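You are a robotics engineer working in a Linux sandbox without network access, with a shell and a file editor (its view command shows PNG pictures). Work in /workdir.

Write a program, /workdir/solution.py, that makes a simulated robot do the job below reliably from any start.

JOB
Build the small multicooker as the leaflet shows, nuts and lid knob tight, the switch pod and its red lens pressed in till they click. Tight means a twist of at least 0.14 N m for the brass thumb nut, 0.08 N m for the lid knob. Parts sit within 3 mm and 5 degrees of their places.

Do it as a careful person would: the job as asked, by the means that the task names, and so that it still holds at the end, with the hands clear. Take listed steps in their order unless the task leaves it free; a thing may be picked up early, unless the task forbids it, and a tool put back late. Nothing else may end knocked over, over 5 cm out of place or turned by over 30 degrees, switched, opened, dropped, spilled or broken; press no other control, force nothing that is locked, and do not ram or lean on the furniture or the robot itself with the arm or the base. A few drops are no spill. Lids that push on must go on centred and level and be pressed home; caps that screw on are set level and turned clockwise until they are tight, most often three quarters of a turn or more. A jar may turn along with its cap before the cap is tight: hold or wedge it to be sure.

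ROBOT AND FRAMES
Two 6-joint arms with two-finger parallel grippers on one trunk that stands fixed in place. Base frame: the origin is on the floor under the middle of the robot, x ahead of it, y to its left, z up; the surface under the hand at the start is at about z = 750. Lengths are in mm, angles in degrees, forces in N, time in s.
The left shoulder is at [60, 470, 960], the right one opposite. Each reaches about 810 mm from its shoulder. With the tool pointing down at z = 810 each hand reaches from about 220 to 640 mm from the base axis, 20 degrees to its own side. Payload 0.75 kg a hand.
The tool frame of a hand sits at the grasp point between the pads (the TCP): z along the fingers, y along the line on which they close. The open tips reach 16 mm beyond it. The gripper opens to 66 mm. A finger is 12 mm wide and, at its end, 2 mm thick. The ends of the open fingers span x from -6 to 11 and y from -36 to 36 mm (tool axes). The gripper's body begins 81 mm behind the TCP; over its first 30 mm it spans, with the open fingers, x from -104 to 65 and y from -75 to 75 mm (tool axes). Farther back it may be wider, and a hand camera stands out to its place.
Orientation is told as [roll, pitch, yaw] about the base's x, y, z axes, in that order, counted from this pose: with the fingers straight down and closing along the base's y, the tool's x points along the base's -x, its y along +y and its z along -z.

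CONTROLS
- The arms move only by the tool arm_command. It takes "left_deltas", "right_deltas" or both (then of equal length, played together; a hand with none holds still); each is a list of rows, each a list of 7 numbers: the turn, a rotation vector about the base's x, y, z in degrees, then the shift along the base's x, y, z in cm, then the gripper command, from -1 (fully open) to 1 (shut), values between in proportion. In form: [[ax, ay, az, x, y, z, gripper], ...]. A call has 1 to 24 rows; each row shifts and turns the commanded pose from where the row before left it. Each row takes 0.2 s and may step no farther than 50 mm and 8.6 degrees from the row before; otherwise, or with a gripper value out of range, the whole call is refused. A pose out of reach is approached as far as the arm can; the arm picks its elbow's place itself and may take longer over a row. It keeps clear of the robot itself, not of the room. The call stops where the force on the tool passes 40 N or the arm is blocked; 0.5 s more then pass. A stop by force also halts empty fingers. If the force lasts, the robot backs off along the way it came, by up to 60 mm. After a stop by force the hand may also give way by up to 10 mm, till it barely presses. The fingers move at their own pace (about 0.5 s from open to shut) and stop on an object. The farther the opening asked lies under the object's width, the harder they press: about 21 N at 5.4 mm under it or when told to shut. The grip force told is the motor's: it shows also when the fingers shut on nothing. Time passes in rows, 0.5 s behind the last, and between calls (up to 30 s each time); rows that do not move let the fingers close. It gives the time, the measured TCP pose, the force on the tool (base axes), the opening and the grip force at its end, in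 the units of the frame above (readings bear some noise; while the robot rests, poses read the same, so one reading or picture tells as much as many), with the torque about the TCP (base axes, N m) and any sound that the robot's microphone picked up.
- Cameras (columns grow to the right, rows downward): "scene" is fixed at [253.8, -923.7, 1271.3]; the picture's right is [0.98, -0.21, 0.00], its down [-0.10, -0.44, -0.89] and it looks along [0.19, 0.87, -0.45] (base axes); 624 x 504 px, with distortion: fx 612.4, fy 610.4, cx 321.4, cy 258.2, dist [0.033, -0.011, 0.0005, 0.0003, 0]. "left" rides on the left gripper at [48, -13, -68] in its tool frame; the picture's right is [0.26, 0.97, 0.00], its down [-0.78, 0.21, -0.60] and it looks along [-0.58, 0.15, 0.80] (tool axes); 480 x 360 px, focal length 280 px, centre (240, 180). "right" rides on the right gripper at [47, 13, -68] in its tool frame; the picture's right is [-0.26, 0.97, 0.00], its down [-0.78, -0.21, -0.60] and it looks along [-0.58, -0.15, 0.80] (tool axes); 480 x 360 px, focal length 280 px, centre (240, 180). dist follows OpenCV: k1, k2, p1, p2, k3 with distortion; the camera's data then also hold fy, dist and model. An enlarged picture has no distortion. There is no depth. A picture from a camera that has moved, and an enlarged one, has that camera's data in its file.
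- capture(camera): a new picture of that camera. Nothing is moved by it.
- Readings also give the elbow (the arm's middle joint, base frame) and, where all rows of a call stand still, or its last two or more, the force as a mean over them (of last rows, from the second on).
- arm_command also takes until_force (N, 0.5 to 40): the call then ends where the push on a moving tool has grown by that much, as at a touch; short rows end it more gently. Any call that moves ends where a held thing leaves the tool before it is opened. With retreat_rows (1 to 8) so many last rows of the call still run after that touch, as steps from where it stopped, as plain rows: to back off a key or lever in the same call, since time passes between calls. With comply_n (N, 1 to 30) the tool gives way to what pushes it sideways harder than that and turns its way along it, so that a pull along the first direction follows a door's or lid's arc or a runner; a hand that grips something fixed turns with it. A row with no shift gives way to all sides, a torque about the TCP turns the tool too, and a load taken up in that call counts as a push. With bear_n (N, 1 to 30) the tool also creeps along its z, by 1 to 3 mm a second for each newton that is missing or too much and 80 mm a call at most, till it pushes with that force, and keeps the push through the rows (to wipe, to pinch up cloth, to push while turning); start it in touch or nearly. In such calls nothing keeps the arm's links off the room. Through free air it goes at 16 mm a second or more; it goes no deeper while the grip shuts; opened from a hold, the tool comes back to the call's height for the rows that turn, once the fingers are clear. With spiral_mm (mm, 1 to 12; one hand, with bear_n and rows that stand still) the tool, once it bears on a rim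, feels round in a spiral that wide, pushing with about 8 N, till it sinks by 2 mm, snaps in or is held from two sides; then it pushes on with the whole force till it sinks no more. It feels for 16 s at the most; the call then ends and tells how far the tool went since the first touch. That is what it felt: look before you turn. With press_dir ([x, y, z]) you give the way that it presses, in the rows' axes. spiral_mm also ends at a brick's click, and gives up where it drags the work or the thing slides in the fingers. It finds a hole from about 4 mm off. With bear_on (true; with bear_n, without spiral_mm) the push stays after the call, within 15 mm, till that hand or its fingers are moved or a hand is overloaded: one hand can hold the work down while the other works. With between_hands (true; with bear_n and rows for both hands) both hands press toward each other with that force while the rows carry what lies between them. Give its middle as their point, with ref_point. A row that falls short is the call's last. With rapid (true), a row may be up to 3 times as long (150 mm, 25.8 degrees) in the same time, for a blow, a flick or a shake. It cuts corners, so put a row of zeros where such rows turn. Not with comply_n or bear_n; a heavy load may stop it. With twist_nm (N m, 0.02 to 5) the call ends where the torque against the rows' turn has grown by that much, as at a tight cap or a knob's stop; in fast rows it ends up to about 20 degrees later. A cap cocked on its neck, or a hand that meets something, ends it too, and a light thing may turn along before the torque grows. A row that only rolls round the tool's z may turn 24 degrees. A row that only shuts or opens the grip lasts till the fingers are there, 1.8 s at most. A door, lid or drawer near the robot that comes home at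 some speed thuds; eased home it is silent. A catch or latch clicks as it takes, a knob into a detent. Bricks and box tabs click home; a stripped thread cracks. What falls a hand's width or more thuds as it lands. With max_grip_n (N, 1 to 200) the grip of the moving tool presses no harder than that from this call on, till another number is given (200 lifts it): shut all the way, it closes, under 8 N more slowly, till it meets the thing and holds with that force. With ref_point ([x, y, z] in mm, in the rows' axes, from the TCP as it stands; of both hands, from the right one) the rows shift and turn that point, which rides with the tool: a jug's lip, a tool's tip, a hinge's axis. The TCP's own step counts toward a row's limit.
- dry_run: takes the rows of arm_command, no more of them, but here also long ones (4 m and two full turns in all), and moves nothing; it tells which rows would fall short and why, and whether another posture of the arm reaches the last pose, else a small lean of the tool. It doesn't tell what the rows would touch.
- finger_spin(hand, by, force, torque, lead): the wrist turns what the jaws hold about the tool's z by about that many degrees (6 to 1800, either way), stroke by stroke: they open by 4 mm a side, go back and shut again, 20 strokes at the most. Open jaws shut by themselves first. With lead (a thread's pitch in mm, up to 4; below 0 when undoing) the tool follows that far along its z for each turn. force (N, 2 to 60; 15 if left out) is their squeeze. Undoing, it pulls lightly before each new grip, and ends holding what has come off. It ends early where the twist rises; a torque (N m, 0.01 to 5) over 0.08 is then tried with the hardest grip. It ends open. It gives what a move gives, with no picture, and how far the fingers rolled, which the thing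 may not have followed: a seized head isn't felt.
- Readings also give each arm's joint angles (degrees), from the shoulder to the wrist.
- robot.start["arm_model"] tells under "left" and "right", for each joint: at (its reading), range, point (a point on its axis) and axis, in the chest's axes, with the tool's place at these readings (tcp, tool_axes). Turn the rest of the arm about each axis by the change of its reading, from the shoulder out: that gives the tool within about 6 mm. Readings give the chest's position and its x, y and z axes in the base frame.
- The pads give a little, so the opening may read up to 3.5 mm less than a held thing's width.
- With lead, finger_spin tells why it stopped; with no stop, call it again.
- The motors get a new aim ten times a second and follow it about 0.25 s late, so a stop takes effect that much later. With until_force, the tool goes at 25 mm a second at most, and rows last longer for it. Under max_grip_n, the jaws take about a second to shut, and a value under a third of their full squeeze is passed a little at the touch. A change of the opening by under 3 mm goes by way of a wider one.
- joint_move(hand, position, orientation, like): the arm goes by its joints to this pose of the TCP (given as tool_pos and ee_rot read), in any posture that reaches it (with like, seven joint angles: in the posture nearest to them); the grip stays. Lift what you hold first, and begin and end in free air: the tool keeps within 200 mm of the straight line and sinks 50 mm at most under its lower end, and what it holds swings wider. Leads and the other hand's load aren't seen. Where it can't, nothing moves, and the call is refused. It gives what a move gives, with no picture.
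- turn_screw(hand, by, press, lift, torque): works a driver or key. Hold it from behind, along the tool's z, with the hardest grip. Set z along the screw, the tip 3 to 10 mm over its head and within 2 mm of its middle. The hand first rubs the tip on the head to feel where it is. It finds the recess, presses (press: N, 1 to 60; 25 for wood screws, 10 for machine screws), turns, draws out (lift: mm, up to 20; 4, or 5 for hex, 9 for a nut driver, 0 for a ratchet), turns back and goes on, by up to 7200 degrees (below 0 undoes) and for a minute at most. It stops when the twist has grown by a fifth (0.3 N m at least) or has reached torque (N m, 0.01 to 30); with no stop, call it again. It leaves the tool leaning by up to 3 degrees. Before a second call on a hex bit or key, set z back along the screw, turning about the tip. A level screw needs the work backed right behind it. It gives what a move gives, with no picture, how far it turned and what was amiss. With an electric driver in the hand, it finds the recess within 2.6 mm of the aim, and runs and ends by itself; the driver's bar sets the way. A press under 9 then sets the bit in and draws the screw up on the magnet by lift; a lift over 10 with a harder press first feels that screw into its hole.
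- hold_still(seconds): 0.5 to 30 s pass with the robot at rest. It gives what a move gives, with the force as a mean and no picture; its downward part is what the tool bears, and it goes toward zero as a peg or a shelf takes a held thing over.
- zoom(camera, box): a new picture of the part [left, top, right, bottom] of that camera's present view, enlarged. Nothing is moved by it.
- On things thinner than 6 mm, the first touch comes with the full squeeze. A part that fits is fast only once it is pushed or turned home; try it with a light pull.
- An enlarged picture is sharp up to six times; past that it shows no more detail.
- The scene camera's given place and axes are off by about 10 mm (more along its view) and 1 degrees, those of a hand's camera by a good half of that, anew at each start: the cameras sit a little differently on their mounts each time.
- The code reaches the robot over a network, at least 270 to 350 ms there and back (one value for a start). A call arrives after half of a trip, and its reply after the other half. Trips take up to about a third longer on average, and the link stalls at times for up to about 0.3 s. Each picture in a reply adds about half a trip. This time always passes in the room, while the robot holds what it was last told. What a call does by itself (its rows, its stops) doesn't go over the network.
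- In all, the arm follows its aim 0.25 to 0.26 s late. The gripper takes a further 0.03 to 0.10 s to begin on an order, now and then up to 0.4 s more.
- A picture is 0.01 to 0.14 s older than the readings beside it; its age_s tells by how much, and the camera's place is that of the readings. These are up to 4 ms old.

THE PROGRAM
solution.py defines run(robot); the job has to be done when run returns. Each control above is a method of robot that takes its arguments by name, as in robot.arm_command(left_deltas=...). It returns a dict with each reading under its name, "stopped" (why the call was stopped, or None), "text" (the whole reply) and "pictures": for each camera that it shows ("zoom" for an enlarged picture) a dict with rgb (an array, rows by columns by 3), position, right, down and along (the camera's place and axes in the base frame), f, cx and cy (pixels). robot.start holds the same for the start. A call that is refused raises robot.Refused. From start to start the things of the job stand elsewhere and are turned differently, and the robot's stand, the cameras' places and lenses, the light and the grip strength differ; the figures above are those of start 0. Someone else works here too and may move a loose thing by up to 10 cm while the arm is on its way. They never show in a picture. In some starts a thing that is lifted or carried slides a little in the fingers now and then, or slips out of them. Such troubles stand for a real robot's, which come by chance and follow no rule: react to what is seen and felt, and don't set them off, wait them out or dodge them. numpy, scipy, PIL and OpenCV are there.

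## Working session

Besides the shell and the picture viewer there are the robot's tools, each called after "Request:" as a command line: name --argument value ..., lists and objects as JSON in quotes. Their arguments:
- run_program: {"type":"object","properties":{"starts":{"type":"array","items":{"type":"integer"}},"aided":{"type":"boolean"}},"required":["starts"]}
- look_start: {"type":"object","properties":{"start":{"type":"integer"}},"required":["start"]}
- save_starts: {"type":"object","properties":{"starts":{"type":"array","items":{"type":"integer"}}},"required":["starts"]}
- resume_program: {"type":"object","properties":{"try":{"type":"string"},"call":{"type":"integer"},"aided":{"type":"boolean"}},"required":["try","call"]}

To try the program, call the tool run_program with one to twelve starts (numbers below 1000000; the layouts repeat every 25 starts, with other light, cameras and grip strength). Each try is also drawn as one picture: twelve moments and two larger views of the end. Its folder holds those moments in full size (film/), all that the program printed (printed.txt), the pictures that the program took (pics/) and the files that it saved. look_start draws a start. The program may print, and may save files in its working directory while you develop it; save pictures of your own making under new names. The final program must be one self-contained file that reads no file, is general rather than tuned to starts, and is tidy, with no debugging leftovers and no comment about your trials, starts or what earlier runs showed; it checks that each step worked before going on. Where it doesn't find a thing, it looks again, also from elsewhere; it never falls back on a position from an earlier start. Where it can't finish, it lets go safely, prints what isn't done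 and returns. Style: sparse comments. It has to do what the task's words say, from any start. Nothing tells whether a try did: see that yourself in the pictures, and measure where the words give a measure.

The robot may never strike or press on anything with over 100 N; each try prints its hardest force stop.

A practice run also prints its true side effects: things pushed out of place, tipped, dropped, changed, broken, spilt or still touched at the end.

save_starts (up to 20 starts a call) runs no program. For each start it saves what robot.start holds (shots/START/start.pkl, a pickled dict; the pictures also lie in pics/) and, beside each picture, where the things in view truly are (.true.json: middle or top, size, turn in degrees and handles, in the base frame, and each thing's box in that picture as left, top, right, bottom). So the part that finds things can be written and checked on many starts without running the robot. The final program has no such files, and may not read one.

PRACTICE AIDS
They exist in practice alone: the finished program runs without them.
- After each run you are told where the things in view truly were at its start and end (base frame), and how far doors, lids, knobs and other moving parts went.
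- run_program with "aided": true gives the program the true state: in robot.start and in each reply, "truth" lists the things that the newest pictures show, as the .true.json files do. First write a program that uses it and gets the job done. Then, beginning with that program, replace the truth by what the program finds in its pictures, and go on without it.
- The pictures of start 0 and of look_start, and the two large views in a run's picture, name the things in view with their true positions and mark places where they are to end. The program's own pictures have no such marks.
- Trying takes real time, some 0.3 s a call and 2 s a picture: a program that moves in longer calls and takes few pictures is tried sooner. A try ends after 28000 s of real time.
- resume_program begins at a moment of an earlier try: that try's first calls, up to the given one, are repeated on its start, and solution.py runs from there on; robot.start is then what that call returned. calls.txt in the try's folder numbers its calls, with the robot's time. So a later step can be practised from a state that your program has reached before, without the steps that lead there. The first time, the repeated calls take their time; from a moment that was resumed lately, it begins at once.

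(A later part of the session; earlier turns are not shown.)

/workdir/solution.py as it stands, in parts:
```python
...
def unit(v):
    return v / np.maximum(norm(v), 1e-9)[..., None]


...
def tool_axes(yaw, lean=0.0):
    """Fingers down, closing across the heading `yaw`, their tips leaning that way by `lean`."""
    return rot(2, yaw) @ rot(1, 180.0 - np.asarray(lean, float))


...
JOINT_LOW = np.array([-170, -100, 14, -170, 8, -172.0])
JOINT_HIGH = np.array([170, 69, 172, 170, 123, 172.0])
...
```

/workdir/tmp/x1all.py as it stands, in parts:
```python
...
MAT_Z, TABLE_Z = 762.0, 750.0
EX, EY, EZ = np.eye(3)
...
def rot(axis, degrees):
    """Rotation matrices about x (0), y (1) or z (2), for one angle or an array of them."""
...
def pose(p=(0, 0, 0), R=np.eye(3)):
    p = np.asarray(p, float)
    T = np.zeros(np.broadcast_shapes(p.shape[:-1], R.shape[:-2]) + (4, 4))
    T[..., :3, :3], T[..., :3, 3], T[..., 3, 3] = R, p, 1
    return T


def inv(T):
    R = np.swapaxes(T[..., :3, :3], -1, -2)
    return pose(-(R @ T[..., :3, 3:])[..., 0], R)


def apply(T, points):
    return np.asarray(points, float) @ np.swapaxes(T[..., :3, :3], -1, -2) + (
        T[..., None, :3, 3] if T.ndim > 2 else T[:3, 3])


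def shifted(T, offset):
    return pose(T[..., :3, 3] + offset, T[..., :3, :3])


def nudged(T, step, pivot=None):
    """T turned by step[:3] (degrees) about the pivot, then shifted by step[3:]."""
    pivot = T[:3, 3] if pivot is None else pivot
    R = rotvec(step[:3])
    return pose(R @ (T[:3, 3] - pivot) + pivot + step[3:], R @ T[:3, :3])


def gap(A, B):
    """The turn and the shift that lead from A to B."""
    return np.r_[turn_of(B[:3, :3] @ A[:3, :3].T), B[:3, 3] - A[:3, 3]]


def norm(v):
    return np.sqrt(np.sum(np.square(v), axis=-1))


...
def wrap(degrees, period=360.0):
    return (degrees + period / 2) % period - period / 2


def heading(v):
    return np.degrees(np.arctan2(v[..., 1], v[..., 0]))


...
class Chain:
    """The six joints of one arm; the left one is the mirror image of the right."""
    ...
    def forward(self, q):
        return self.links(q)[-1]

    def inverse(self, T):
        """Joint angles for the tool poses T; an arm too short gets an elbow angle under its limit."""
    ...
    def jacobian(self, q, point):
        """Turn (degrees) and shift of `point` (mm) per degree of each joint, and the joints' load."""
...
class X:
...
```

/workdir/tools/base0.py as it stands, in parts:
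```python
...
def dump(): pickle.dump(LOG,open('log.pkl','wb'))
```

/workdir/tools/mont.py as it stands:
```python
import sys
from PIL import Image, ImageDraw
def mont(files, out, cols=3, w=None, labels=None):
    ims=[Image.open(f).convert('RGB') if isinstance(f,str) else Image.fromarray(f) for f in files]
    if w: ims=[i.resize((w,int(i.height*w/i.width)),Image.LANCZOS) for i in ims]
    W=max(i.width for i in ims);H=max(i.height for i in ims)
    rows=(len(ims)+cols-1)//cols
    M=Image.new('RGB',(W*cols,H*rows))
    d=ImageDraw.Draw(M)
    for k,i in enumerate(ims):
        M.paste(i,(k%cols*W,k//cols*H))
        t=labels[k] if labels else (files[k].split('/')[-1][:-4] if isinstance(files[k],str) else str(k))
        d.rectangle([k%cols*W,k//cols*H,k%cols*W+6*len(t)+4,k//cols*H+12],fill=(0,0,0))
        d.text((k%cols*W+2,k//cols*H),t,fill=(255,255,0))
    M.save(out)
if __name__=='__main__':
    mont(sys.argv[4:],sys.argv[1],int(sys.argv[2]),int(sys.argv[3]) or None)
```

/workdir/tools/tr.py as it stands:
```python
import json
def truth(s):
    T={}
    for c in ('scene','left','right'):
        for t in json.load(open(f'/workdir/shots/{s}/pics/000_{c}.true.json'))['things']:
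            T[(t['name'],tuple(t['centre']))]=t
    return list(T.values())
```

```bash
cd /workdir
cat > src/b_calib.py <<'E'


# ---------------------------------------------------------------- pictures and self-calibration

GRID = 50.0
MOUNTS = {"left": pose([47.5, -12.6, -68.4], rot(2, 75.17) @ rot(0, -36.66)),
          "right": pose([47.1, 12.4, -67.1], rot(2, 104.83) @ rot(0, -36.66))}


def sample(image, uv):
    """Bilinear values of the image at picture coordinates of any shape."""
    flat = np.asarray(uv, np.float32).reshape(-1, 2) - 0.5
    count, width = len(flat), 4096
    if count == 0:
        return np.zeros(np.shape(uv)[:-1] + image.shape[2:], np.float32)
    if count > width:
        flat = np.r_[flat, np.zeros((-count % width, 2), np.float32)]
    out = cv2.remap(image, flat.reshape(-1, min(count, width), 2), None, cv2.INTER_LINEAR,
                    borderMode=cv2.BORDER_REPLICATE)
    return out.reshape((-1,) + image.shape[2:])[:count].reshape(np.shape(uv)[:-1] + image.shape[2:])


def blur(image, sigma):
    return cv2.GaussianBlur(image, (0, 0), sigma)


def mat_pixels(rgb):
    r, g, b = np.moveaxis(np.log(blur(rgb, 1.0) + 4), -1, 0)
    return (b - r > 0.22) & (b - g > 0.08) & (g - r > 0.06) & (b > 3.8)


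def grid_marks(rgb):
    """Points on the faint lines of the mat, and the lines' directions there."""
    mat = cv2.erode(mat_pixels(rgb).astype(np.uint8), np.ones((9, 9), np.uint8), borderValue=0) > 0
    if mat.sum() < 1500:
        return np.zeros((0, 2)), np.zeros((0, 2))
    gy, gx = np.gradient(blur(np.log(rgb.sum(2) + 20), 1.4))
    gxy, gxx = np.gradient(gx)
    gyy = np.gradient(gy, axis=0)
    a, b = blur((gyy - gxx) / 2, 1.2), blur(-gxy, 1.2)
    angle = 0.5 * np.arctan2(b, a)
    nx, ny = np.cos(angle), np.sin(angle)
    ridge = -(gxx * nx * nx + 2 * gxy * nx * ny + gyy * ny * ny)
    floor = max(2.5 * np.percentile(np.abs(ridge[mat]), 60), 4e-4)
    rows, cols = np.nonzero(mat & (ridge > floor) & (np.hypot(a, b) > 0.3 * ridge))
    at, across = np.c_[cols, rows] + 0.5, np.c_[nx[rows, cols], ny[rows, cols]]
    mid, low, high = ridge[rows, cols], sample(ridge, at - across), sample(ridge, at + across)
    peak = (mid > low) & (mid >= high)
    at = at[peak] + across[peak] * (0.5 * (low - high)[peak] / (low - 2 * mid + high)[peak])[:, None]
    return at, across[peak][:, ::-1] * [-1, 1]


def fit_grid(rays, line_rays, f, camera, spread, lines_at):
    """Fits the camera's pose to the mat's grid, given the covariance `spread` of the guess `camera`.

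    Returns the step from the guess, the information that the grid holds about it and the count of
    points that agree, or None. The shift is known only up to whole squares.
    """
    def hits(T, directions):
        w = directions @ T[:3, :3].T
        depth = (MAT_Z - T[2, 3]) / np.minimum(w[:, 2], -1e-3)
        return w * depth[:, None], depth

    def errors(step):
        T = nudged(camera, step)
        arm, depth = hits(T, rays)
        off = wrap((arm + T[:3, 3])[index, axis] - lines_at[axis], GRID)
        slope = np.eye(3)[axis] - np.outer(arm[index, axis] / arm[:, 2], EZ)
        scale = f / depth / norm(slope)
        return off, scale, np.c_[np.radians(np.cross(arm, slope)), slope] * scale[:, None]

    arm, depth = hits(camera, rays)
    course = heading(hits(camera, line_rays)[0] - arm)
    loose = np.sqrt(np.diag(spread)[:3]).max() > 0.8
    keep = (np.abs(wrap(course, 90)) < (16 if loose else 10)) & (depth < 450)
    rays, axis = rays[keep], (np.abs(wrap(course[keep], 180)) < 45).astype(int)
    index = np.arange(len(rays))
    if min(np.sum(axis == 0), np.sum(axis == 1)) < 25:
        return None
    prior, best = np.linalg.inv(spread), None
    prior[3:5], prior[:, 3:5] = 0, 0
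    prior[:3, :3] = np.linalg.inv(spread[:3, :3])
    prior[:3, 5], prior[5, :3], prior[5, 5] = 0, 0, 1 / spread[5, 5]
    for turn in itertools.product(*[(0, -4, 4) if loose else (0,)] * 3):
        step = np.r_[turn, 0, 0, 0.0]
        phase = np.exp(2j * np.pi * errors(step)[0] / GRID)
        step[3:5] = [-np.angle(phase[axis == k].sum()) * GRID / (2 * np.pi) for k in (0, 1)]
        for width in (12, 8, 6, 4, 3, 2, 1.5, 1, 0.7, 0.5, 0.4, 0.4):
            off, scale, J = errors(step)
            weight = 0.25 / (width ** 2 + (off * scale) ** 2) / (1 + (off * scale / (4 * width)) ** 4)
            info = J.T @ (J * weight[:, None])
            step -= np.linalg.solve(info + prior + 1e-6 * np.eye(6), J.T @ (weight * off * scale) + prior @ step)
        agree = np.abs(off * scale) < 0.8
        if min(agree[axis == 0].sum(), agree[axis == 1].sum()) > 20 and (best is None or agree.sum() > best[2]):
            best = step, info, int(agree.sum())
    return best if best and best[2] > max(70, 0.35 * len(rays)) else None


class Calibration:
    """Learns, from the grid, how far the joints and cameras of both arms truly lie from their readings.

    Each arm has six joint offsets, four sags under load and five mount errors; the last two
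    values tell where the grid's lines lie.
    """
    PER_ARM = np.array([0.7, 0.6, 0.6, 2.5, 2.5, 3, 0.1, 0.2, 0.5, 0.5, 0.6, 0.6, 3, 3, 3])
    SLOP = np.diag(np.square([0.17, 0.17, 0.12, 0.6, 0.6, 0.6]))

    def __init__(self, chains):
        self.chains = chains
        self.x = np.zeros(32)
        self.P = np.diag(np.square(np.r_[self.PER_ARM, self.PER_ARM, 40, 40]))

    @staticmethod
    def span(hand):
        return slice(0, 15) if hand == "left" else slice(15, 30)

    def joint_errors(self, hand, q):
        x = self.x[self.span(hand)]
        return x[:6] + np.r_[0, x[6:10], 0] * self.chains[hand].jacobian(q, np.zeros(3))[1]

    def mount(self, hand):
        x = self.x[self.span(hand)]
        return nudged(MOUNTS[hand], np.r_[x[10:12], 0, x[12:]])

    def tool(self, hand, q):
        return self.chains[hand].forward(q + self.joint_errors(hand, q))

    def camera(self, hand, q):
        """The camera's pose at the readings q, and how it depends on the values learnt."""
        tool = self.tool(hand, q)
        camera = tool @ self.mount(hand)
        J, load = self.chains[hand].jacobian(q + self.joint_errors(hand, q), camera[:3, 3])
        H = np.zeros((6, 32))
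        H[:, self.span(hand)] = np.c_[J, (J * load)[:, 1:5], np.kron(np.eye(2), tool[:3, :3])[:, [0, 1, 3, 4, 5]]]
        H[3, 30] = H[4, 31] = -1
        return camera, H

    def locate(self, hand, q, picture, marks, learn):
        """The true pose of the camera that took the picture, or None where too little grid shows."""
        camera, H = self.camera(hand, q)
        spread = H @ self.P @ H.T + self.SLOP * (1 if learn else 6)
        at, along = marks
        rays, line_rays = (np.c_[(uv - [picture["cx"], picture["cy"]]) / picture["f"], np.ones(len(uv))]
                           for uv in (at, at + along))
        fit = fit_grid(rays, line_rays, picture["f"], camera, spread, self.x[30:])
        if fit is None:
            return None
        noise = np.linalg.inv(fit[1] + np.diag([0.04] * 3 + [1e-3] * 3))
        gate = np.linalg.inv(spread + noise)
        step = min((fit[0] + np.r_[0, 0, 0, i, j, 0] * GRID for i in (-1, 0, 1) for j in (-1, 0, 1)),
                   key=lambda s: s @ gate @ s)
        if step @ gate @ step > 45:
            return None
        located, lines_at = nudged(camera, spread @ gate @ step), self.x[30:].copy()
        if learn:
            gain = self.P @ H.T @ gate
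            self.x += gain @ step
            self.P -= gain @ H @ self.P
        return shifted(located, np.r_[self.x[30:] - lines_at, 0])

    def settle(self):
        """Fixes the grid's place, so that what has been located stays put."""
        self.P -= self.P[:, 30:] @ np.linalg.solve(self.P[30:, 30:], self.P[30:])
E
cat > tools/dev.py <<'E'
import sys,pickle,json,glob,os
sys.path.insert(0,'/workdir/tools')
for _f in sorted(glob.glob('/workdir/src/*.py')): exec(compile(open(_f).read(),_f,'exec'))
np.set_printoptions(suppress=True,precision=2,linewidth=200)
from mont import mont
from tr import truth
CH={'left':Chain(-1,[60,470,960]),'right':Chain(1,[60,-470,960])}
def picq(h,p): return CH[h].inverse(pose(p['position'],Rotation.from_matrix(np.array([p['right'],p['down'],p['along']]).T).as_matrix())@inv(MOUNTS[h]))
E
cat > tmp/e.py <<'E'
import sys; sys.path.insert(0,'tools')
from dev import *
import time
for s in range(12):
    t0=time.time()
    L=[e for e in pickle.load(open(f'runs/008_start{s}/log.pkl','rb')) if e['kind']=='pic']
    cal=Calibration(CH)
    for e in L: e['marks']=grid_marks(e['pic']['rgb'].astype(np.float32)); e['q']=picq(e['h'],e['pic'])
    todo=sorted(L,key=lambda e:-len(e['marks'][0]))
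    for rep in range(2):
        todo=[e for e in todo if cal.locate(e['h'],e['q'],e['pic'],e['marks'],True) is None]
    cal.settle()
    G=[]
    for e in L:
        T=cal.locate(e['h'],e['q'],e['pic'],e['marks'],False); M=cal.camera(e['h'],e['q'])[0]
        e['T']=M if T is None else T
        if T is not None: G.append(gap(M,T))
    pad=[t for t in truth(s) if t['name']=='rice paddle'][0]['centre']
    print(s,'miss',[(e['h'][0],len(e['marks'][0])) for e in todo],'res',np.abs(G).max(0),'phase',wrap(cal.x[30:]-pad[:2],50),'t %.1f'%(time.time()-t0))
    if s<3: print('   ',cal.x[:15],'\n   ',cal.x[15:30])
    pickle.dump((L,cal.x,cal.P),open(f'tmp/sv{s}.pkl','wb'))
print(np.sqrt(np.diag(cal.P)))
E
python3 tmp/e.py
```

```text
0 miss [('l', 581)] res [0.13 0.15 0.06 1.11 0.79 0.74] phase [10.31  9.39] t 1.1
    [ 0.1  -0.17  0.12  0.05 -1.76  1.63  0.    0.07 -0.05  0.08  0.29 -0.08  3.09  0.69  4.8 ] 
    [-0.57  0.17 -0.25  1.16 -0.41  5.06 -0.01 -0.07  0.22 -0.06  0.09 -0.24  5.89  1.63 -2.25]
1 miss [('l', 319)] res [0.14 0.16 0.07 1.28 1.63 0.62] phase [8.39 9.12] t 1.3
    [  1.15  -0.59   0.24  -2.36  -1.8    4.83   0.03   0.08   0.     0.01   0.08   0.2  -10.51  -2.92   3.41] 
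    [-0.47  0.45 -0.    0.56 -0.   -1.29 -0.02 -0.08 -0.18 -0.24  0.25  0.53  0.92 -8.9  -3.07]
2 miss [('l', 407)] res [0.29 0.35 0.22 0.58 1.84 1.4 ] phase [ 1.82 10.51] t 1.5
    [ 0.66  0.19 -0.16 -2.48  2.24 -3.72 -0.02 -0.09  0.24  0.32 -0.14 -0.44 -1.9   3.18 -1.17] 
    [-0.28 -0.13  0.02  0.92  1.44  2.11 -0.03  0.05  0.18  0.2  -0.27  0.31 -4.31  0.39  3.77]
3 miss [] res [0.23 0.2  0.09 1.3  0.91 1.41] phase [8.74 9.71] t 1.4
4 miss [('l', 88), ('l', 0), ('l', 0)] res [0.14 0.26 0.21 2.12 1.41 1.52] phase [4.17 7.74] t 1.4
5 miss [('r', 214)] res [0.38 0.15 0.09 1.47 1.61 2.12] phase [4.65 7.68] t 1.9
6 miss [('l', 272), ('l', 221)] res [0.1  0.14 0.21 0.73 0.67 0.73] phase [9.08 9.33] t 1.9
7 miss [('l', 345)] res [0.17 0.31 0.22 1.59 1.66 1.21] phase [3.26 9.5 ] t 1.6
8 miss [('r', 1746), ('r', 1721), ('r', 1503), ('r', 1293), ('r', 1250), ('l', 154)] res [0.16 0.15 0.85 4.97 1.85 1.46] phase [2.52 3.83] t 1.9
9 miss [('r', 487), ('r', 485)] res [0.32 0.16 0.12 1.15 1.62 1.15] phase [ 7.   11.43] t 2.3
10 miss [('r', 228)] res [0.19 0.21 0.13 0.61 0.58 0.91] phase [8.26 8.34] t 1.5
11 miss [('r', 778), ('l', 245), ('l', 130)] res [0.16 0.31 0.23 1.41 1.43 0.93] phase [2.94 9.84] t 1.9
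[0.07 0.3  0.47 0.11 0.22 0.09 0.03 0.13 0.39 0.45 0.11 0.13 0.63 0.45 1.3  0.05 0.26 0.46 0.09 0.18 0.07 0.02 0.13 0.42 0.43 0.1  0.12 0.53 0.37 1.11 0.   0.  ]
```

```bash
cd /workdir; sed -i 's/0.6, 0.6, 3, 3, 3\])/0.6, 0.6, 5, 5, 5])/' src/b_calib.py; cat > tmp/f.py <<'E'
import sys; sys.path.insert(0,'tools')
from dev import *
from scipy.optimize import least_squares
def run(L,label):
    cal=Calibration(CH)
    for e in L: e['marks']=grid_marks(e['pic']['rgb'].astype(np.float32)); e['q']=picq(e['h'],e['pic'])
    todo=sorted(L,key=lambda e:-len(e['marks'][0]))
    for rep in range(2):
        todo=[e for e in todo if cal.locate(e['h'],e['q'],e['pic'],e['marks'],True) is None]
    cal.settle(); U=[]
    for e in L:
        T=cal.locate(e['h'],e['q'],e['pic'],e['marks'],False)
        if T is None: continue
        at,al=e['marks']; p=e['pic']; r=np.c_[(at-[p['cx'],p['cy']])/p['f'],np.ones(len(at))]
        w=r@T[:3,:3].T; d=(762-T[2,3])/w[:,2]; X=w*d[:,None]+T[:3,3]; off=wrap(X[:,:2]-cal.x[30:],50); ax=np.abs(off).argmin(1); o=off[np.arange(len(ax)),ax]
        k=(np.abs(o)*280/d<0.8)&(d<450)&(np.abs(off).max(1)>3); e['obs']=(r[k],ax[k],(X[np.arange(len(ax)),ax]-o-cal.x[30:][ax])[k]); e['T']=T; U.append(e)
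    # lens test: free pose per picture, shared f,k1 per camera
    for h in('left','right'):
        V=[e for e in U if e['h']==h]
        if len(V)<3: continue
        def res(x):
            out=[]
            for i,e in enumerate(V):
                r,ax,ln=e['obs']; r=r[::2].copy();ax=ax[::2];ln=ln[::2]; r2=(r[:,:2]**2).sum(1,keepdims=True); r[:,:2]=(r[:,:2]+x[2:4]/280)*(1+x[0]/100+x[1]/100*r2)
                T=nudged(e['T'],x[4+6*i:10+6*i]); w=r@T[:3,:3].T; d=(762-T[2,3])/w[:,2]; X=w*d[:,None]+T[:3,3]
                out.append((X[np.arange(len(ax)),ax]-cal.x[30:][ax]-ln)*280/d)
            return np.concatenate(out+[x[:4]*0.05])
        r=least_squares(res,np.zeros(4+6*len(V)),loss='soft_l1',f_scale=0.3)
        sd=np.sqrt(np.diag(np.linalg.inv(r.jac.T@r.jac)))[:4]*0.3
        print(label,h,len(V),'f%,k1%,cx,cy',r.x[:4],'sd',sd,'rms',res(r.x*0).std().round(3),r.fun.std().round(3))
    print('   miss',[(e['h'][0],len(e['marks'][0])) for e in todo],cal.x[30:]); print('  ',cal.x[:15],'\n  ',cal.x[15:30])
run(pickle.load(open('runs/006_start2/log.pkl','rb')),'run6')
for s in(1,8,9): run([e for e in pickle.load(open(f'runs/008_start{s}/log.pkl','rb')) if e['kind']=='pic'],s)
E
python3 tmp/f.py
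```

```text
run6 left 22 f%,k1%,cx,cy [-0.56 -0.04 -0.02 -0.96] sd [0.17 0.03 0.08 0.29] rms 0.246 0.242
run6 right 22 f%,k1%,cx,cy [-0.39  0.03  0.02 -0.83] sd [0.16 0.03 0.09 0.24] rms 0.229 0.226
   miss [] [ -7.94 -10.15]
   [ 0.79  0.28  0.24 -2.47  1.93 -3.7  -0.05 -0.05  0.53  0.07 -0.01 -0.66  0.23  3.33 -2.32] 
   [-0.16 -0.18  0.39  1.23  1.62  2.17 -0.03 -0.1   0.29 -0.2  -0.03  0.07 -2.79  0.86  4.47]
1 left 6 f%,k1%,cx,cy [ -8.33   0.08  -0.16 -12.73] sd [1.16 0.08 0.29 2.15] rms 0.279 0.261
1 right 7 f%,k1%,cx,cy [-6.97  0.08 -0.   -9.56] sd [0.92 0.05 0.26 1.45] rms 0.287 0.268
   miss [('l', 319)] [  1.37 -11.81]
   [  1.15  -0.72   0.23  -2.35  -1.75   4.83   0.04   0.08  -0.01  -0.01   0.06   0.21 -10.84  -2.94   4.1 ] 
   [-0.46  0.5   0.01  0.56 -0.02 -1.28 -0.02 -0.08 -0.2  -0.24  0.23  0.53  0.99 -8.97 -3.35]
8 left 4 f%,k1%,cx,cy [-18.08   0.11   2.64 -33.53] sd [1.99 0.07 0.52 5.19] rms 0.275 0.238
8 right 7 f%,k1%,cx,cy [-3.65 -0.04 -1.26 -4.39] sd [0.64 0.05 0.31 0.81] rms 0.266 0.258
   miss [('l', 1582), ('l', 1472), ('l', 342), ('l', 154)] [  6.02 -48.66]
   [ -2.71   1.25   0.12   1.17  -0.69  -5.04  -0.06  -0.06  -0.04  -0.05  -0.28   0.34 -15.34 -36.24   6.14] 
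   [-2.8  -0.92 -0.41 10.32 -1.54 -1.01  0.01  0.07  0.54  0.63 -0.44 -0.45 -1.09  5.03 -1.37]
9 left 7 f%,k1%,cx,cy [-7.12  0.05  0.09 -7.57] sd [1.03 0.06 0.34 1.37] rms 0.273 0.26
9 right 5 f%,k1%,cx,cy [-4.35  0.09 -0.1  -4.16] sd [0.93 0.09 0.3  1.24] rms 0.272 0.261
   miss [('r', 487), ('r', 485)] [ 0.08 -9.59]
   [ -0.92   0.29   0.31   1.51  -0.58   0.14  -0.02   0.01  -0.24  -0.32   0.02   0.49  -1.2   -2.55 -10.11] 
   [ 0.25 -0.65 -0.06  0.45 -0.95 -0.51  0.01  0.08 -0.03  0.14  0.52  0.03  0.04  1.26 -0.41]
```

```bash
cd /workdir; python3 - <<'E'
s=open('src/b_calib.py').read()
i=s.index('    def locate(self, hand')
s=s[:i]+'''    def measure(self, hand, q, picture, slop):
        """The pose that the grid gives the camera, up to whole squares, and its covariance."""
        camera, H = self.camera(hand, q)
        at, along = grid_marks(picture["rgb"].astype(np.float32))
        rays, line_rays = (np.c_[(uv - [picture["cx"], picture["cy"]]) / picture["f"], np.ones(len(uv))]
                           for uv in (at, at + along))
        fit = fit_grid(rays, line_rays, picture["f"], camera, H @ self.P @ H.T + slop, self.x[30:])
        if fit is None:
            return None
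        return (shifted(nudged(camera, fit[0]), np.r_[-self.x[30:], 0]),
                np.linalg.inv(fit[1] + np.diag([0.04] * 3 + [1e-3] * 3)))

    def options(self, hand, q, measured, noise):
        """For each way to count the squares: its cost, the camera's pose and what it would teach."""
        camera, H = self.camera(hand, q)
        step = gap(camera, shifted(measured, np.r_[self.x[30:], 0]))
        step[3:5] = wrap(step[3:5], GRID)
        gate = np.linalg.inv(H @ self.P @ H.T + noise)
        gain = self.P @ H.T @ gate
        steps = [step + np.r_[0, 0, 0, i, j, 0] * GRID for i in (-1, 0, 1) for j in (-1, 0, 1)]
        return sorted(((s @ gate @ s, s, self.x + gain @ s, self.P - gain @ H @ self.P) for s in steps),
                      key=lambda option: option[0])

    def begin(self, shots):
        """Calibrates from the first pictures (hand, readings, picture), trying how their squares may count."""
        self.x, self.P = np.zeros(32), self.PRIOR
        seen = [(hand, q) + fit for hand, q, picture in shots for fit in [self.measure(hand, q, picture, self.SLOP)] if fit]
        beam = [(0.0, self.x, self.P, [])]
        for hand, q, measured, noise in sorted(seen, key=lambda s: np.trace(s[3])):
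            grown = [(cost + 40, x, P, used) for cost, x, P, used in beam]
            for cost, self.x, self.P, used in beam:
                grown += [(cost + c, x, P, used + [(hand, q, measured, noise)])
                          for c, _, x, P in self.options(hand, q, measured, noise + 3 * self.SLOP)[:4]]
            beam = sorted(grown, key=lambda b: b[0])[:30]
        _, self.x, _, used = beam[0]
        for _ in range(3):
            info = np.linalg.inv(self.PRIOR)
            pull = -info @ self.x
            for hand, q, measured, noise in used:
                H, weight = self.camera(hand, q)[1], np.linalg.inv(noise + self.SLOP)
                info += H.T @ weight @ H
                pull += H.T @ weight @ self.options(hand, q, measured, noise + self.SLOP)[0][1]
            self.P = np.linalg.inv(info)
            self.x = self.x + self.P @ pull
        self.P = self.P - self.P[:, 30:] @ np.linalg.solve(self.P[30:, 30:], self.P[30:])
        return {hand: sum(u[0] == hand for u in used) for hand in self.chains}

    def locate(self, hand, q, picture, learn):
        """The true pose of the camera that took the picture, or None where too little grid shows."""
        slop = self.SLOP * (1 if learn else 6)
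        fit = self.measure(hand, q, picture, slop)
        if fit is None:
            return None
        camera, H = self.camera(hand, q)
        spread = H @ self.P @ H.T + slop
        cost, step, x, P = self.options(hand, q, fit[0], fit[1] + slop)[0]
        if cost > 80:
            return None
        if learn and cost < 30:
            self.x, self.P = x, P
        return nudged(camera, spread @ np.linalg.solve(spread + fit[1], step))
'''
s=s.replace('''    PER_ARM = np.array([0.7, 0.6, 0.6, 2.5, 2.5, 3, 0.1, 0.2, 0.5, 0.5, 0.6, 0.6, 5, 5, 5])
''','''    PRIOR = np.diag(np.square([0.7, 0.6, 0.6, 2.5, 2.5, 3, 0.1, 0.2, 0.5, 0.5, 0.6, 0.6, 5, 5, 5] * 2 + [40, 40]))
''').replace('''        self.x = np.zeros(32)
        self.P = np.diag(np.square(np.r_[self.PER_ARM, self.PER_ARM, 40, 40]))
''','''        self.x, self.P = np.zeros(32), self.PRIOR
''')
open('src/b_calib.py','w').write(s)
E
cat > tmp/e.py <<'E'
import sys; sys.path.insert(0,'tools')
from dev import *
import time
X=[]
for s in range(12):
    t0=time.time()
    L=[e for e in pickle.load(open(f'runs/008_start{s}/log.pkl','rb')) if e['kind']=='pic']
    cal=Calibration(CH)
    for e in L: e['q']=picq(e['h'],e['pic'])
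    n=cal.begin([(e['h'],e['q'],e['pic']) for e in L])
    G=[]
    for e in L:
        T=cal.locate(e['h'],e['q'],e['pic'],False); M=cal.camera(e['h'],e['q'])[0]
        e['T']=M if T is None else T
        if T is not None: G.append(gap(M,T))
    pad=[t for t in truth(s) if t['name']=='rice paddle'][0]['centre']
    print(s,n,len(G),'res',np.abs(G).max(0),'phase',wrap(cal.x[30:]-pad[:2],50),'t %.1f'%(time.time()-t0))
    X+=[cal.x[:15],cal.x[15:30]]
    pickle.dump((L,cal.x,cal.P),open(f'tmp/sv{s}.pkl','wb'))
print(np.mean(X,0),'\n',np.std(X,0),'\n',np.abs(X).max(0))
E
python3 tmp/e.py
```

```text
0 {'left': 5, 'right': 7} 14 res [1.34 0.29 0.19 1.48 8.24 2.4 ] phase [ 9.92 10.28] t 5.7
1 {'left': 6, 'right': 6} 13 res [0.13 0.14 0.06 1.37 1.27 0.54] phase [8.28 9.37] t 5.3
2 {'left': 7, 'right': 6} 14 res [0.46 0.28 0.2  1.07 3.47 1.68] phase [2.01 9.71] t 5.0
3 {'left': 6, 'right': 6} 14 res [0.41 0.09 0.11 1.25 0.76 1.48] phase [8.28 9.64] t 4.4
4 {'left': 4, 'right': 7} 11 res [0.14 0.24 0.12 1.94 1.45 1.39] phase [4.01 7.69] t 4.7
5 {'left': 7, 'right': 7} 13 res [0.46 0.3  0.1  1.44 1.29 2.31] phase [4.33 7.68] t 4.4
6 {'left': 6, 'right': 6} 12 res [0.12 0.11 0.09 0.75 0.63 0.54] phase [8.74 9.35] t 4.7
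7 {'left': 5, 'right': 7} 13 res [0.19 0.21 0.26 1.65 1.64 1.38] phase [3.03 9.26] t 4.8
8 {'left': 6, 'right': 7} 13 res [0.41 0.4  0.46 2.97 2.94 2.79] phase [13.95 18.03] t 4.7
9 {'left': 7, 'right': 5} 12 res [0.32 0.16 0.07 1.11 1.49 1.04] phase [ 7.35 11.3 ] t 4.7
10 {'left': 7, 'right': 6} 13 res [0.16 0.12 0.07 0.62 0.49 0.48] phase [8.35 8.38] t 5.4
11 {'left': 5, 'right': 6} 11 res [0.14 0.21 0.15 1.33 1.24 0.98] phase [3.33 9.81] t 5.8
[-0.27 -0.18  0.02  0.69 -0.17  0.46  0.01  0.02  0.04  0.01  0.01  0.01 -0.03  0.43 -0.73] 
 [1.01 0.79 0.28 2.72 1.19 2.68 0.04 0.11 0.36 0.2  0.36 0.36 4.68 4.01 5.83] 
 [ 3.32  2.42  0.65 10.39  1.94  6.59  0.09  0.26  1.3   0.57  0.78  0.81 10.5  12.24 11.61]
```

```bash
cd /workdir; cat > tmp/g.py <<'E'
import sys; sys.path.insert(0,'tools')
from dev import *
def ortho(s,z=762,res=1.0):
    L,x,P=pickle.load(open(f'tmp/sv{s}.pkl','rb'))
    xs=np.arange(820,100,-res); ys=np.arange(560,-720,-res)
    G=np.stack([*np.meshgrid(xs,ys,indexing='ij'),np.full((len(xs),len(ys)),z)],-1)
    acc=np.zeros(G.shape); W=np.zeros(G.shape[:2])
    for e in L:
        p=e['pic']; c=apply(inv(e['T']),G); uv=c[...,:2]/np.maximum(c[...,2:],1)*p['f']+[p['cx'],p['cy']]
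        rgb=p['rgb'].astype(np.float32); m=np.ones((360,480),np.float32); 
        polys=[[(0,90),(142,85),(142,130),(20,360),(0,360)],[(325,135),(480,230),(480,360),(340,360),(310,165)]]
        for pl in polys:
            pl=np.array(pl)
            if e['h']=='right': pl=np.c_[480-pl[:,0],pl[:,1]]
            cv2.fillPoly(m,[pl],0)
        m=cv2.erode(m,np.ones((25,25)),borderValue=0,borderType=cv2.BORDER_CONSTANT)
        w=sample(m,uv)*(c[...,2]>0)*(300/norm(c))**30
        acc+=sample(rgb,uv)*w[...,None]; W+=w
    im=(acc/(W[...,None]+1e-20)).astype(np.uint8).copy()
    for t in truth(s):
        c=t['centre']; cv2.drawMarker(im,(int((560-c[1])/res),int((820-c[0])/res)),(255,0,0),cv2.MARKER_CROSS,8)
    return im
if __name__=='__main__':
    mont([ortho(int(s)) for s in sys.argv[1:]],'tmp/m.png',1,labels=sys.argv[1:])
    L,x,P=pickle.load(open(f'tmp/sv8.pkl','rb')); print(x[:15],x[15:])
E
python3 tmp/g.py 8 2
```

```text
[-1.73  0.69 -0.65  1.59  0.34 -3.82 -0.   -0.07  0.13  0.32 -0.6  -0.15 -7.31 12.24  8.01] [-3.32 -0.82 -0.55 10.39 -1.34 -1.49  0.02  0.07  0.77  0.57 -0.33 -0.41 -0.24  4.71 -1.3   6.95 -2.97]
```

View /workdir/tmp/m.png

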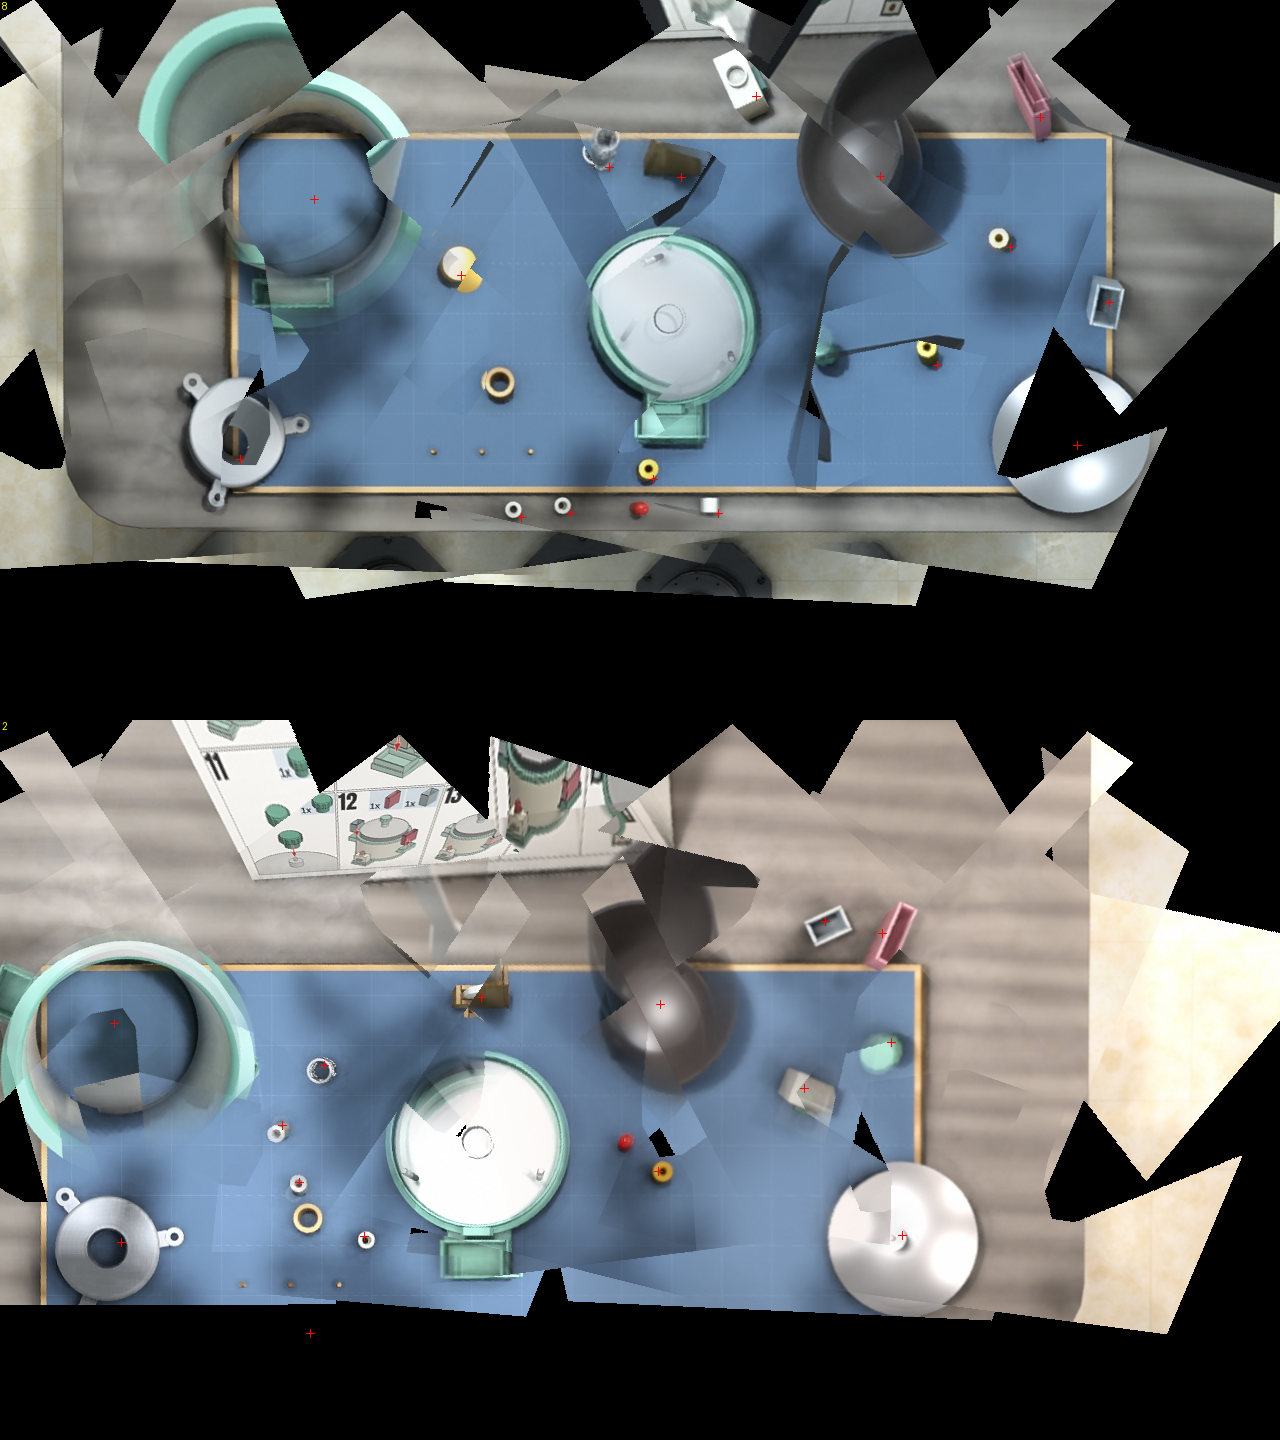

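```bash
cd /workdir; cat > src/e_rig.py <<'E'


# ---------------------------------------------------------------- the arms

PLAY = np.array([0.29, 0.65, 0.46, 0.12, 0.11, 0.3])
FULL_OPEN = 66.0


class Hand:
    """One arm. Poses given to it and told by it are true ones, not readings."""

    def __init__(self, rig, name):
        self.rig, self.name = rig, name
        self.chain = rig.cal.chains[name]
        self.q = None
        self.lead = np.zeros(6)
        self.drift = np.eye(4)
        self.width = FULL_OPEN
        self.held = None

    def read(self, reply):
        roll, pitch, yaw = reply[self.name + "_ee_rot"]
        self.note(self.chain.inverse(pose(reply[self.name + "_tool_pos"],
                                          rot(2, yaw) @ rot(1, pitch) @ rot(0, roll) @ rot(1, 180))))
        self.opening = reply[self.name + "_opening"]
        self.force = np.array(reply.get(self.name + "_mean force", reply[self.name + "_contact_force"]))

    def note(self, q):
        if self.q is not None:
            self.lead -= q - self.q
        self.q = q

    @property
    def tool(self):
        return self.drift @ self.rig.cal.tool(self.name, self.q)

    def readings_for(self, T):
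        """The joint readings at which the tool truly has the poses T."""
        q = self.chain.inverse(inv(self.drift) @ T)
        return q - self.rig.cal.joint_errors(self.name, q.reshape(-1, 6)[-1])

    def reaches(self, T, spare=0.0):
        q = self.readings_for(T)
        return np.all((q > JOINT_LOW + spare) & (q < JOINT_HIGH - spare), axis=-1)

    def track(self, goal, start=None, step=45.0, straight=False):
        """Joint readings, one for each row, from `start` to the true pose `goal`."""
        q0 = self.q if start is None else start
        share = np.linspace(0, 1, 25)[:, None]
        if straight:
            origin = self.drift @ self.rig.cal.tool(self.name, q0)
            way = self.readings_for(np.array([nudged(origin, s * gap(origin, goal)) for s in share[:, 0]]))
            way += (1 - share) * (q0 - way[0])
        else:
            way = q0 + share * (self.readings_for(goal) - q0)
        poses = self.chain.forward(way)
        turns = Rotation.from_matrix(poses[1:, :3, :3] @ np.swapaxes(poses[:-1, :3, :3], 1, 2)).magnitude()
        cost = np.maximum(norm(np.diff(poses[:, :3, 3], axis=0)) / step, np.degrees(turns) / min(7.2, 1 + step / 3))
        cost = np.r_[0, np.cumsum(cost + 1e-6)]
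        marks = np.linspace(0, cost[-1], int(np.ceil(cost[-1])) + 1)[1:]
        return np.stack([np.interp(marks, cost, way[:, j]) for j in range(6)], -1)

    def rows_for(self, way):
        """Rows that lead the joints along `way`, each joint's play being taken up as it turns."""
        command, lead, rows = self.q + self.lead, np.clip(self.lead, -PLAY, PLAY), []
        anchor, last = self.q.copy(), self.chain.forward(command)
        for q in way:
            moved = np.abs(q - anchor) > 0.035
            lead = np.where(moved, PLAY * np.sign(q - anchor), lead)
            anchor = np.where(moved, q, anchor)
            command = anchor + lead
            goal = self.chain.forward(command)
            step = gap(last, goal)
            parts = int(max(norm(step[:3]) / 8.5, norm(step[3:]) / 49.5)) + 1
            rows += [self.row(step / parts)] * parts
            last = goal
        return rows, command, lead

    def row(self, step=np.zeros(6)):
        return [float(v) for v in (*step[:3], *step[3:] / 10, 1 - 2 * self.width / FULL_OPEN)]


class Rig:
    """The robot: moves the hands and takes located pictures."""

    def __init__(self, robot):
        self.robot = robot
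        model = robot.start["arm_model"]
        chest = np.round(robot.start["chest position"])
        self.cal = Calibration({name: Chain(side, chest + model[name]["point"][1])
                                for name, side in (("left", -1), ("right", 1))})
        self.hands = {name: Hand(self, name) for name in ("left", "right")}
        self.take(robot.start)

    def take(self, reply):
        self.reply = reply
        for hand in self.hands.values():
            hand.read(reply)
        return reply

    def send(self, rows, **options):
        """Plays the rows of each hand; returns why that was cut short, or None."""
        count = max(len(r) for r in rows.values())
        rows = {hand: r + [hand.row()] * (count - len(r)) for hand, r in rows.items()}
        for first in range(0, count, 24):
            self.take(self.robot.arm_command(**{hand.name + "_deltas": r[first:first + 24] for hand, r in rows.items()},
                                             **options))
            if self.reply["stopped"]:
                return self.reply["stopped"]
        return None

    def follow(self, ways, rest=0, **options):
        """Leads each hand along its joint readings."""
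        plans = {hand: hand.rows_for(way) for hand, way in ways.items()}
        before = {hand: hand.q for hand in ways}
        stopped = self.send({hand: plan[0] + [hand.row()] * rest for hand, plan in plans.items()}, **options)
        for hand, (_, command, lead) in plans.items():
            hand.lead = np.clip(command - hand.q, -1.3 * PLAY, 1.3 * PLAY)
            sure = (np.abs(hand.q - before[hand]) > 0.25) & (np.abs(hand.q - ways[hand][-1]) < 3 * PLAY + 0.5)
            hand.lead = np.where(sure, 0.25 * hand.lead + 0.75 * lead, hand.lead)
        return stopped

    def line(self, hand, goal, step=12.0, rest=0, **options):
        return self.follow({hand: hand.track(goal, step=step, straight=True)}, rest, **options)

    def set_fingers(self, hand, width, **options):
        hand.width = float(np.clip(width, 0, FULL_OPEN))
        return self.send({hand: [hand.row()]}, **options)

    def shoot(self, hand, box=None):
        """A picture and the joint readings that go with it."""
        if box is None:
            picture = self.robot.capture(camera=hand.name)["pictures"][hand.name]
        else:
            picture = self.robot.zoom(camera=hand.name, box=[float(v) for v in box])["pictures"]["zoom"]
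        axes = Rotation.from_matrix(np.array([picture[k] for k in ("right", "down", "along")]).T).as_matrix()
        hand.note(hand.chain.inverse(pose(picture["position"], axes) @ inv(MOUNTS[hand.name])))
        return picture

    def locate(self, hand, picture, learn=True):
        """Corrects the hand's pose by the grid in the picture; tells whether that could be done."""
        camera = self.cal.locate(hand.name, hand.q, picture, learn)
        if camera is not None:
            hand.drift = camera @ inv(self.cal.camera(hand.name, hand.q)[0])
        return camera is not None
E
cat > tools/build.py <<'E'
import sys,glob
src=''.join(open(f).read() for f in sorted(glob.glob('/workdir/src/*.py')))
for extra in sys.argv[1:]: src+='\n\n'+open(extra).read()
open('/workdir/solution.py','w').write(src)
compile(src,'solution.py','exec'); print(len(src.splitlines()),'lines')
E
cat > tools/x2.py <<'E'
import pickle,time
LOG=[]
def viewpose(h,x,y,z,az,tilt):
    sg=1 if h=='left' else -1
    return pose([x,sg*y,z],rot(2,sg*az)@rot(1,180-tilt)@rot(2,90))@inv(MOUNTS[h])
VIEWS=[(290,420,1050,5,22),(290,220,1060,0,22),(300,30,1040,-10,28),(500,150,1050,60,22),(560,480,1050,-70,15),(620,230,1040,-140,8),(600,480,1050,130,8)]
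def calibrate(rig):
    shots=[]; H=rig.hands
    for a,b in[(0,2),(1,1),(2,0),(3,4),(5,6),(4,3),(6,5)]:
        rig.follow({H['left']:H['left'].track(viewpose('left',*VIEWS[a])),H['right']:H['right'].track(viewpose('right',*VIEWS[b]))},rest=1)
        for h in H.values():
            p=rig.shoot(h); shots.append((h.name,h.q,p)); LOG.append(dict(h=h.name,q=h.q,pic=p,tag='survey',opening=h.opening))
    print(rig.cal.begin(shots))
    rig.follow({h:h.track(pose([330,-h.chain.side*430,1000],tool_axes(0))) for h in H.values()})
def hop(rig,h,T,z=950):
    a=h.tool; w=[]; q=h.q
    for G,st in((shifted(a,[0,0,max(0,z-a[2,3])]),True),(shifted(T,[0,0,max(0,z-T[2,3])]),False),(T,True)):
        t=h.track(G,q,straight=st); w.append(t); q=t[-1]
    s=rig.follow({h:np.vstack(w)},rest=1)
    print(h.name,np.round(T[:3,3]),'err',np.round(gap(T,h.tool),1),s or '')
def snap(rig,h,tag,zoom=None,at=None):
    p=rig.shoot(h); ok=rig.locate(h,p); C=h.tool@rig.cal.mount(h.name)
    LOG.append(dict(h=h.name,q=h.q,pic=p,tag=tag,T=C,ok=ok,opening=h.opening))
    if zoom:
        c=apply(inv(C),at); u=np.clip(c[:2]/c[2]*p['f']+[240,180],[240/zoom,180/zoom],[480-240/zoom,360-180/zoom])
        p=rig.shoot(h,[u[0]-240/zoom,u[1]-180/zoom,u[0]+240/zoom,u[1]+180/zoom])
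        LOG.append(dict(h=h.name,q=h.q,pic=p,tag=tag+'_z',T=h.tool@rig.cal.mount(h.name),ok=ok,opening=h.opening))
def lookpose(rig,h,at,dist,yaw,lean,up=0):
    R=tool_axes(yaw,lean); M=rig.cal.mount(h.name); d=R@M[:3,:3]@unit(np.array([0,-up,1.]))
    return pose(np.array(at)-d*dist-R@M[:3,3],R)
def look(rig,h,tag,at,dist,yaw,lean,zoom=None,up=0.1,z=950):
    T=lookpose(rig,h,at,dist,yaw,lean,up)
    if not h.reaches(T): print('unreachable',tag,np.round(h.readings_for(T))); return
    hop(rig,h,T,z); snap(rig,h,tag,zoom,at)
def dump(rig): pickle.dump((LOG,rig.cal.x),open('log.pkl','wb'))
E
cat > tmp/r.py <<'E'
def run(robot):
    rig=Rig(robot); calibrate(rig); L,R=rig.hands['left'],rig.hands['right']
    if robot.start['left_tool_pos'][0]>330:
        rng=np.random.default_rng(1)
        for h in(L,R):
            s=-h.chain.side; n=0
            while n<26:
                p=np.array([rng.uniform(330,600),s*rng.uniform(0,330)-60,rng.uniform(915,980)])
                T=pose(p,tool_axes(heading(p-h.chain.shoulder)+rng.uniform(-120,120),rng.uniform(-30,30)))
                if not h.reaches(T,3): continue
                hop(rig,h,T,900); snap(rig,h,'rand'); n+=1
            hop(rig,h,pose([330,s*430,1000],tool_axes(0)))
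        return dump(rig)
    for h,p in((L,[380,300,860]),(R,[370,-190,860])):
        hop(rig,h,pose(p,tool_axes(-90*-h.chain.side,-15)))
        for w in(66,50,35,20,8,66):
            rig.set_fingers(h,w); snap(rig,h,'fing%d'%w)
        hop(rig,h,pose([330,-h.chain.side*430,1000],tool_axes(0)))
    B=np.array([400,79,780]); o=lambda x,y,z=0: B+[x,y,z]
    look(rig,L,'base',B,220,-60,-30,up=0.2)
    look(rig,L,'ring',B,150,-60,0,4)
    look(rig,L,'post',o(-31,54,12),150,-100,25,4)
    look(rig,L,'post',o(-31,54,12),140,-20,25,4,z=860)
    look(rig,L,'sock',o(-110,0,0),150,-90,-30,2.5)
    look(rig,L,'sock',o(-105,0,0),160,-90,25,2.5,z=860)
    look(rig,L,'sock',o(-95,0,0),150,-20,10,2.5,z=860)
    look(rig,L,'spacer',[304,196,769],130,-60,15,6,z=860)
    look(rig,L,'spacer',[304,196,769],130,-60,-30,6,z=860)
    look(rig,L,'spring',[475,236,770],140,-60,25,5,z=880)
    look(rig,L,'thermo',[207,250,762],170,-120,15,4)
    look(rig,L,'plate',[298,439,769],170,-60,-30,1.5)
    look(rig,L,'plate',[298,439,769],200,100,20,2,z=900)
    look(rig,L,'shell',[517,446,806],260,-10,20,1.3)
    look(rig,L,'shell',[517,446,830],250,-10,-25,1.3)
    look(rig,L,'handle',[478,354,815],170,20,0,2.5)
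    look(rig,L,'handle',[556,538,815],170,-70,5,2.5)
    look(rig,L,'paddle',[543,79,829],260,-20,25,1.8,z=980)
    hop(rig,L,pose([330,430,1000],tool_axes(0)))
    look(rig,R,'nut',[369,-98,771],140,60,25,5)
    look(rig,R,'lens',[398,-63,772],140,70,25,5,z=860)
    look(rig,R,'pod',[452,-244,785],170,150,20,2.5,z=900)
    look(rig,R,'pod',[452,-244,785],170,-10,20,2.5,z=900)
    look(rig,R,'knob',[498,-331,774],150,0,30,4,z=900)
    look(rig,R,'pot',[536,-100,800],240,50,25,1.5)
    look(rig,R,'lid',[305,-342,782],220,120,25,1.3)
    look(rig,R,'boss',[305,-342,795],150,120,25,4,z=880)
    look(rig,R,'cup',[619,-265,770],170,20,-10,3)
    hop(rig,R,pose([380,-150,950],tool_axes(0)))
    hop(rig,L,pose([380,200,930],tool_axes(-90,45)))
    snap(rig,L,'gripper',2,[380,-150,1000])
    hop(rig,R,pose([380,-150,950],tool_axes(90)))
    snap(rig,L,'gripper',2,[380,-150,1000])
    dump(rig)
E
python3 tools/build.py tools/x2.py tmp/r.py
```

```text
572 lines
```

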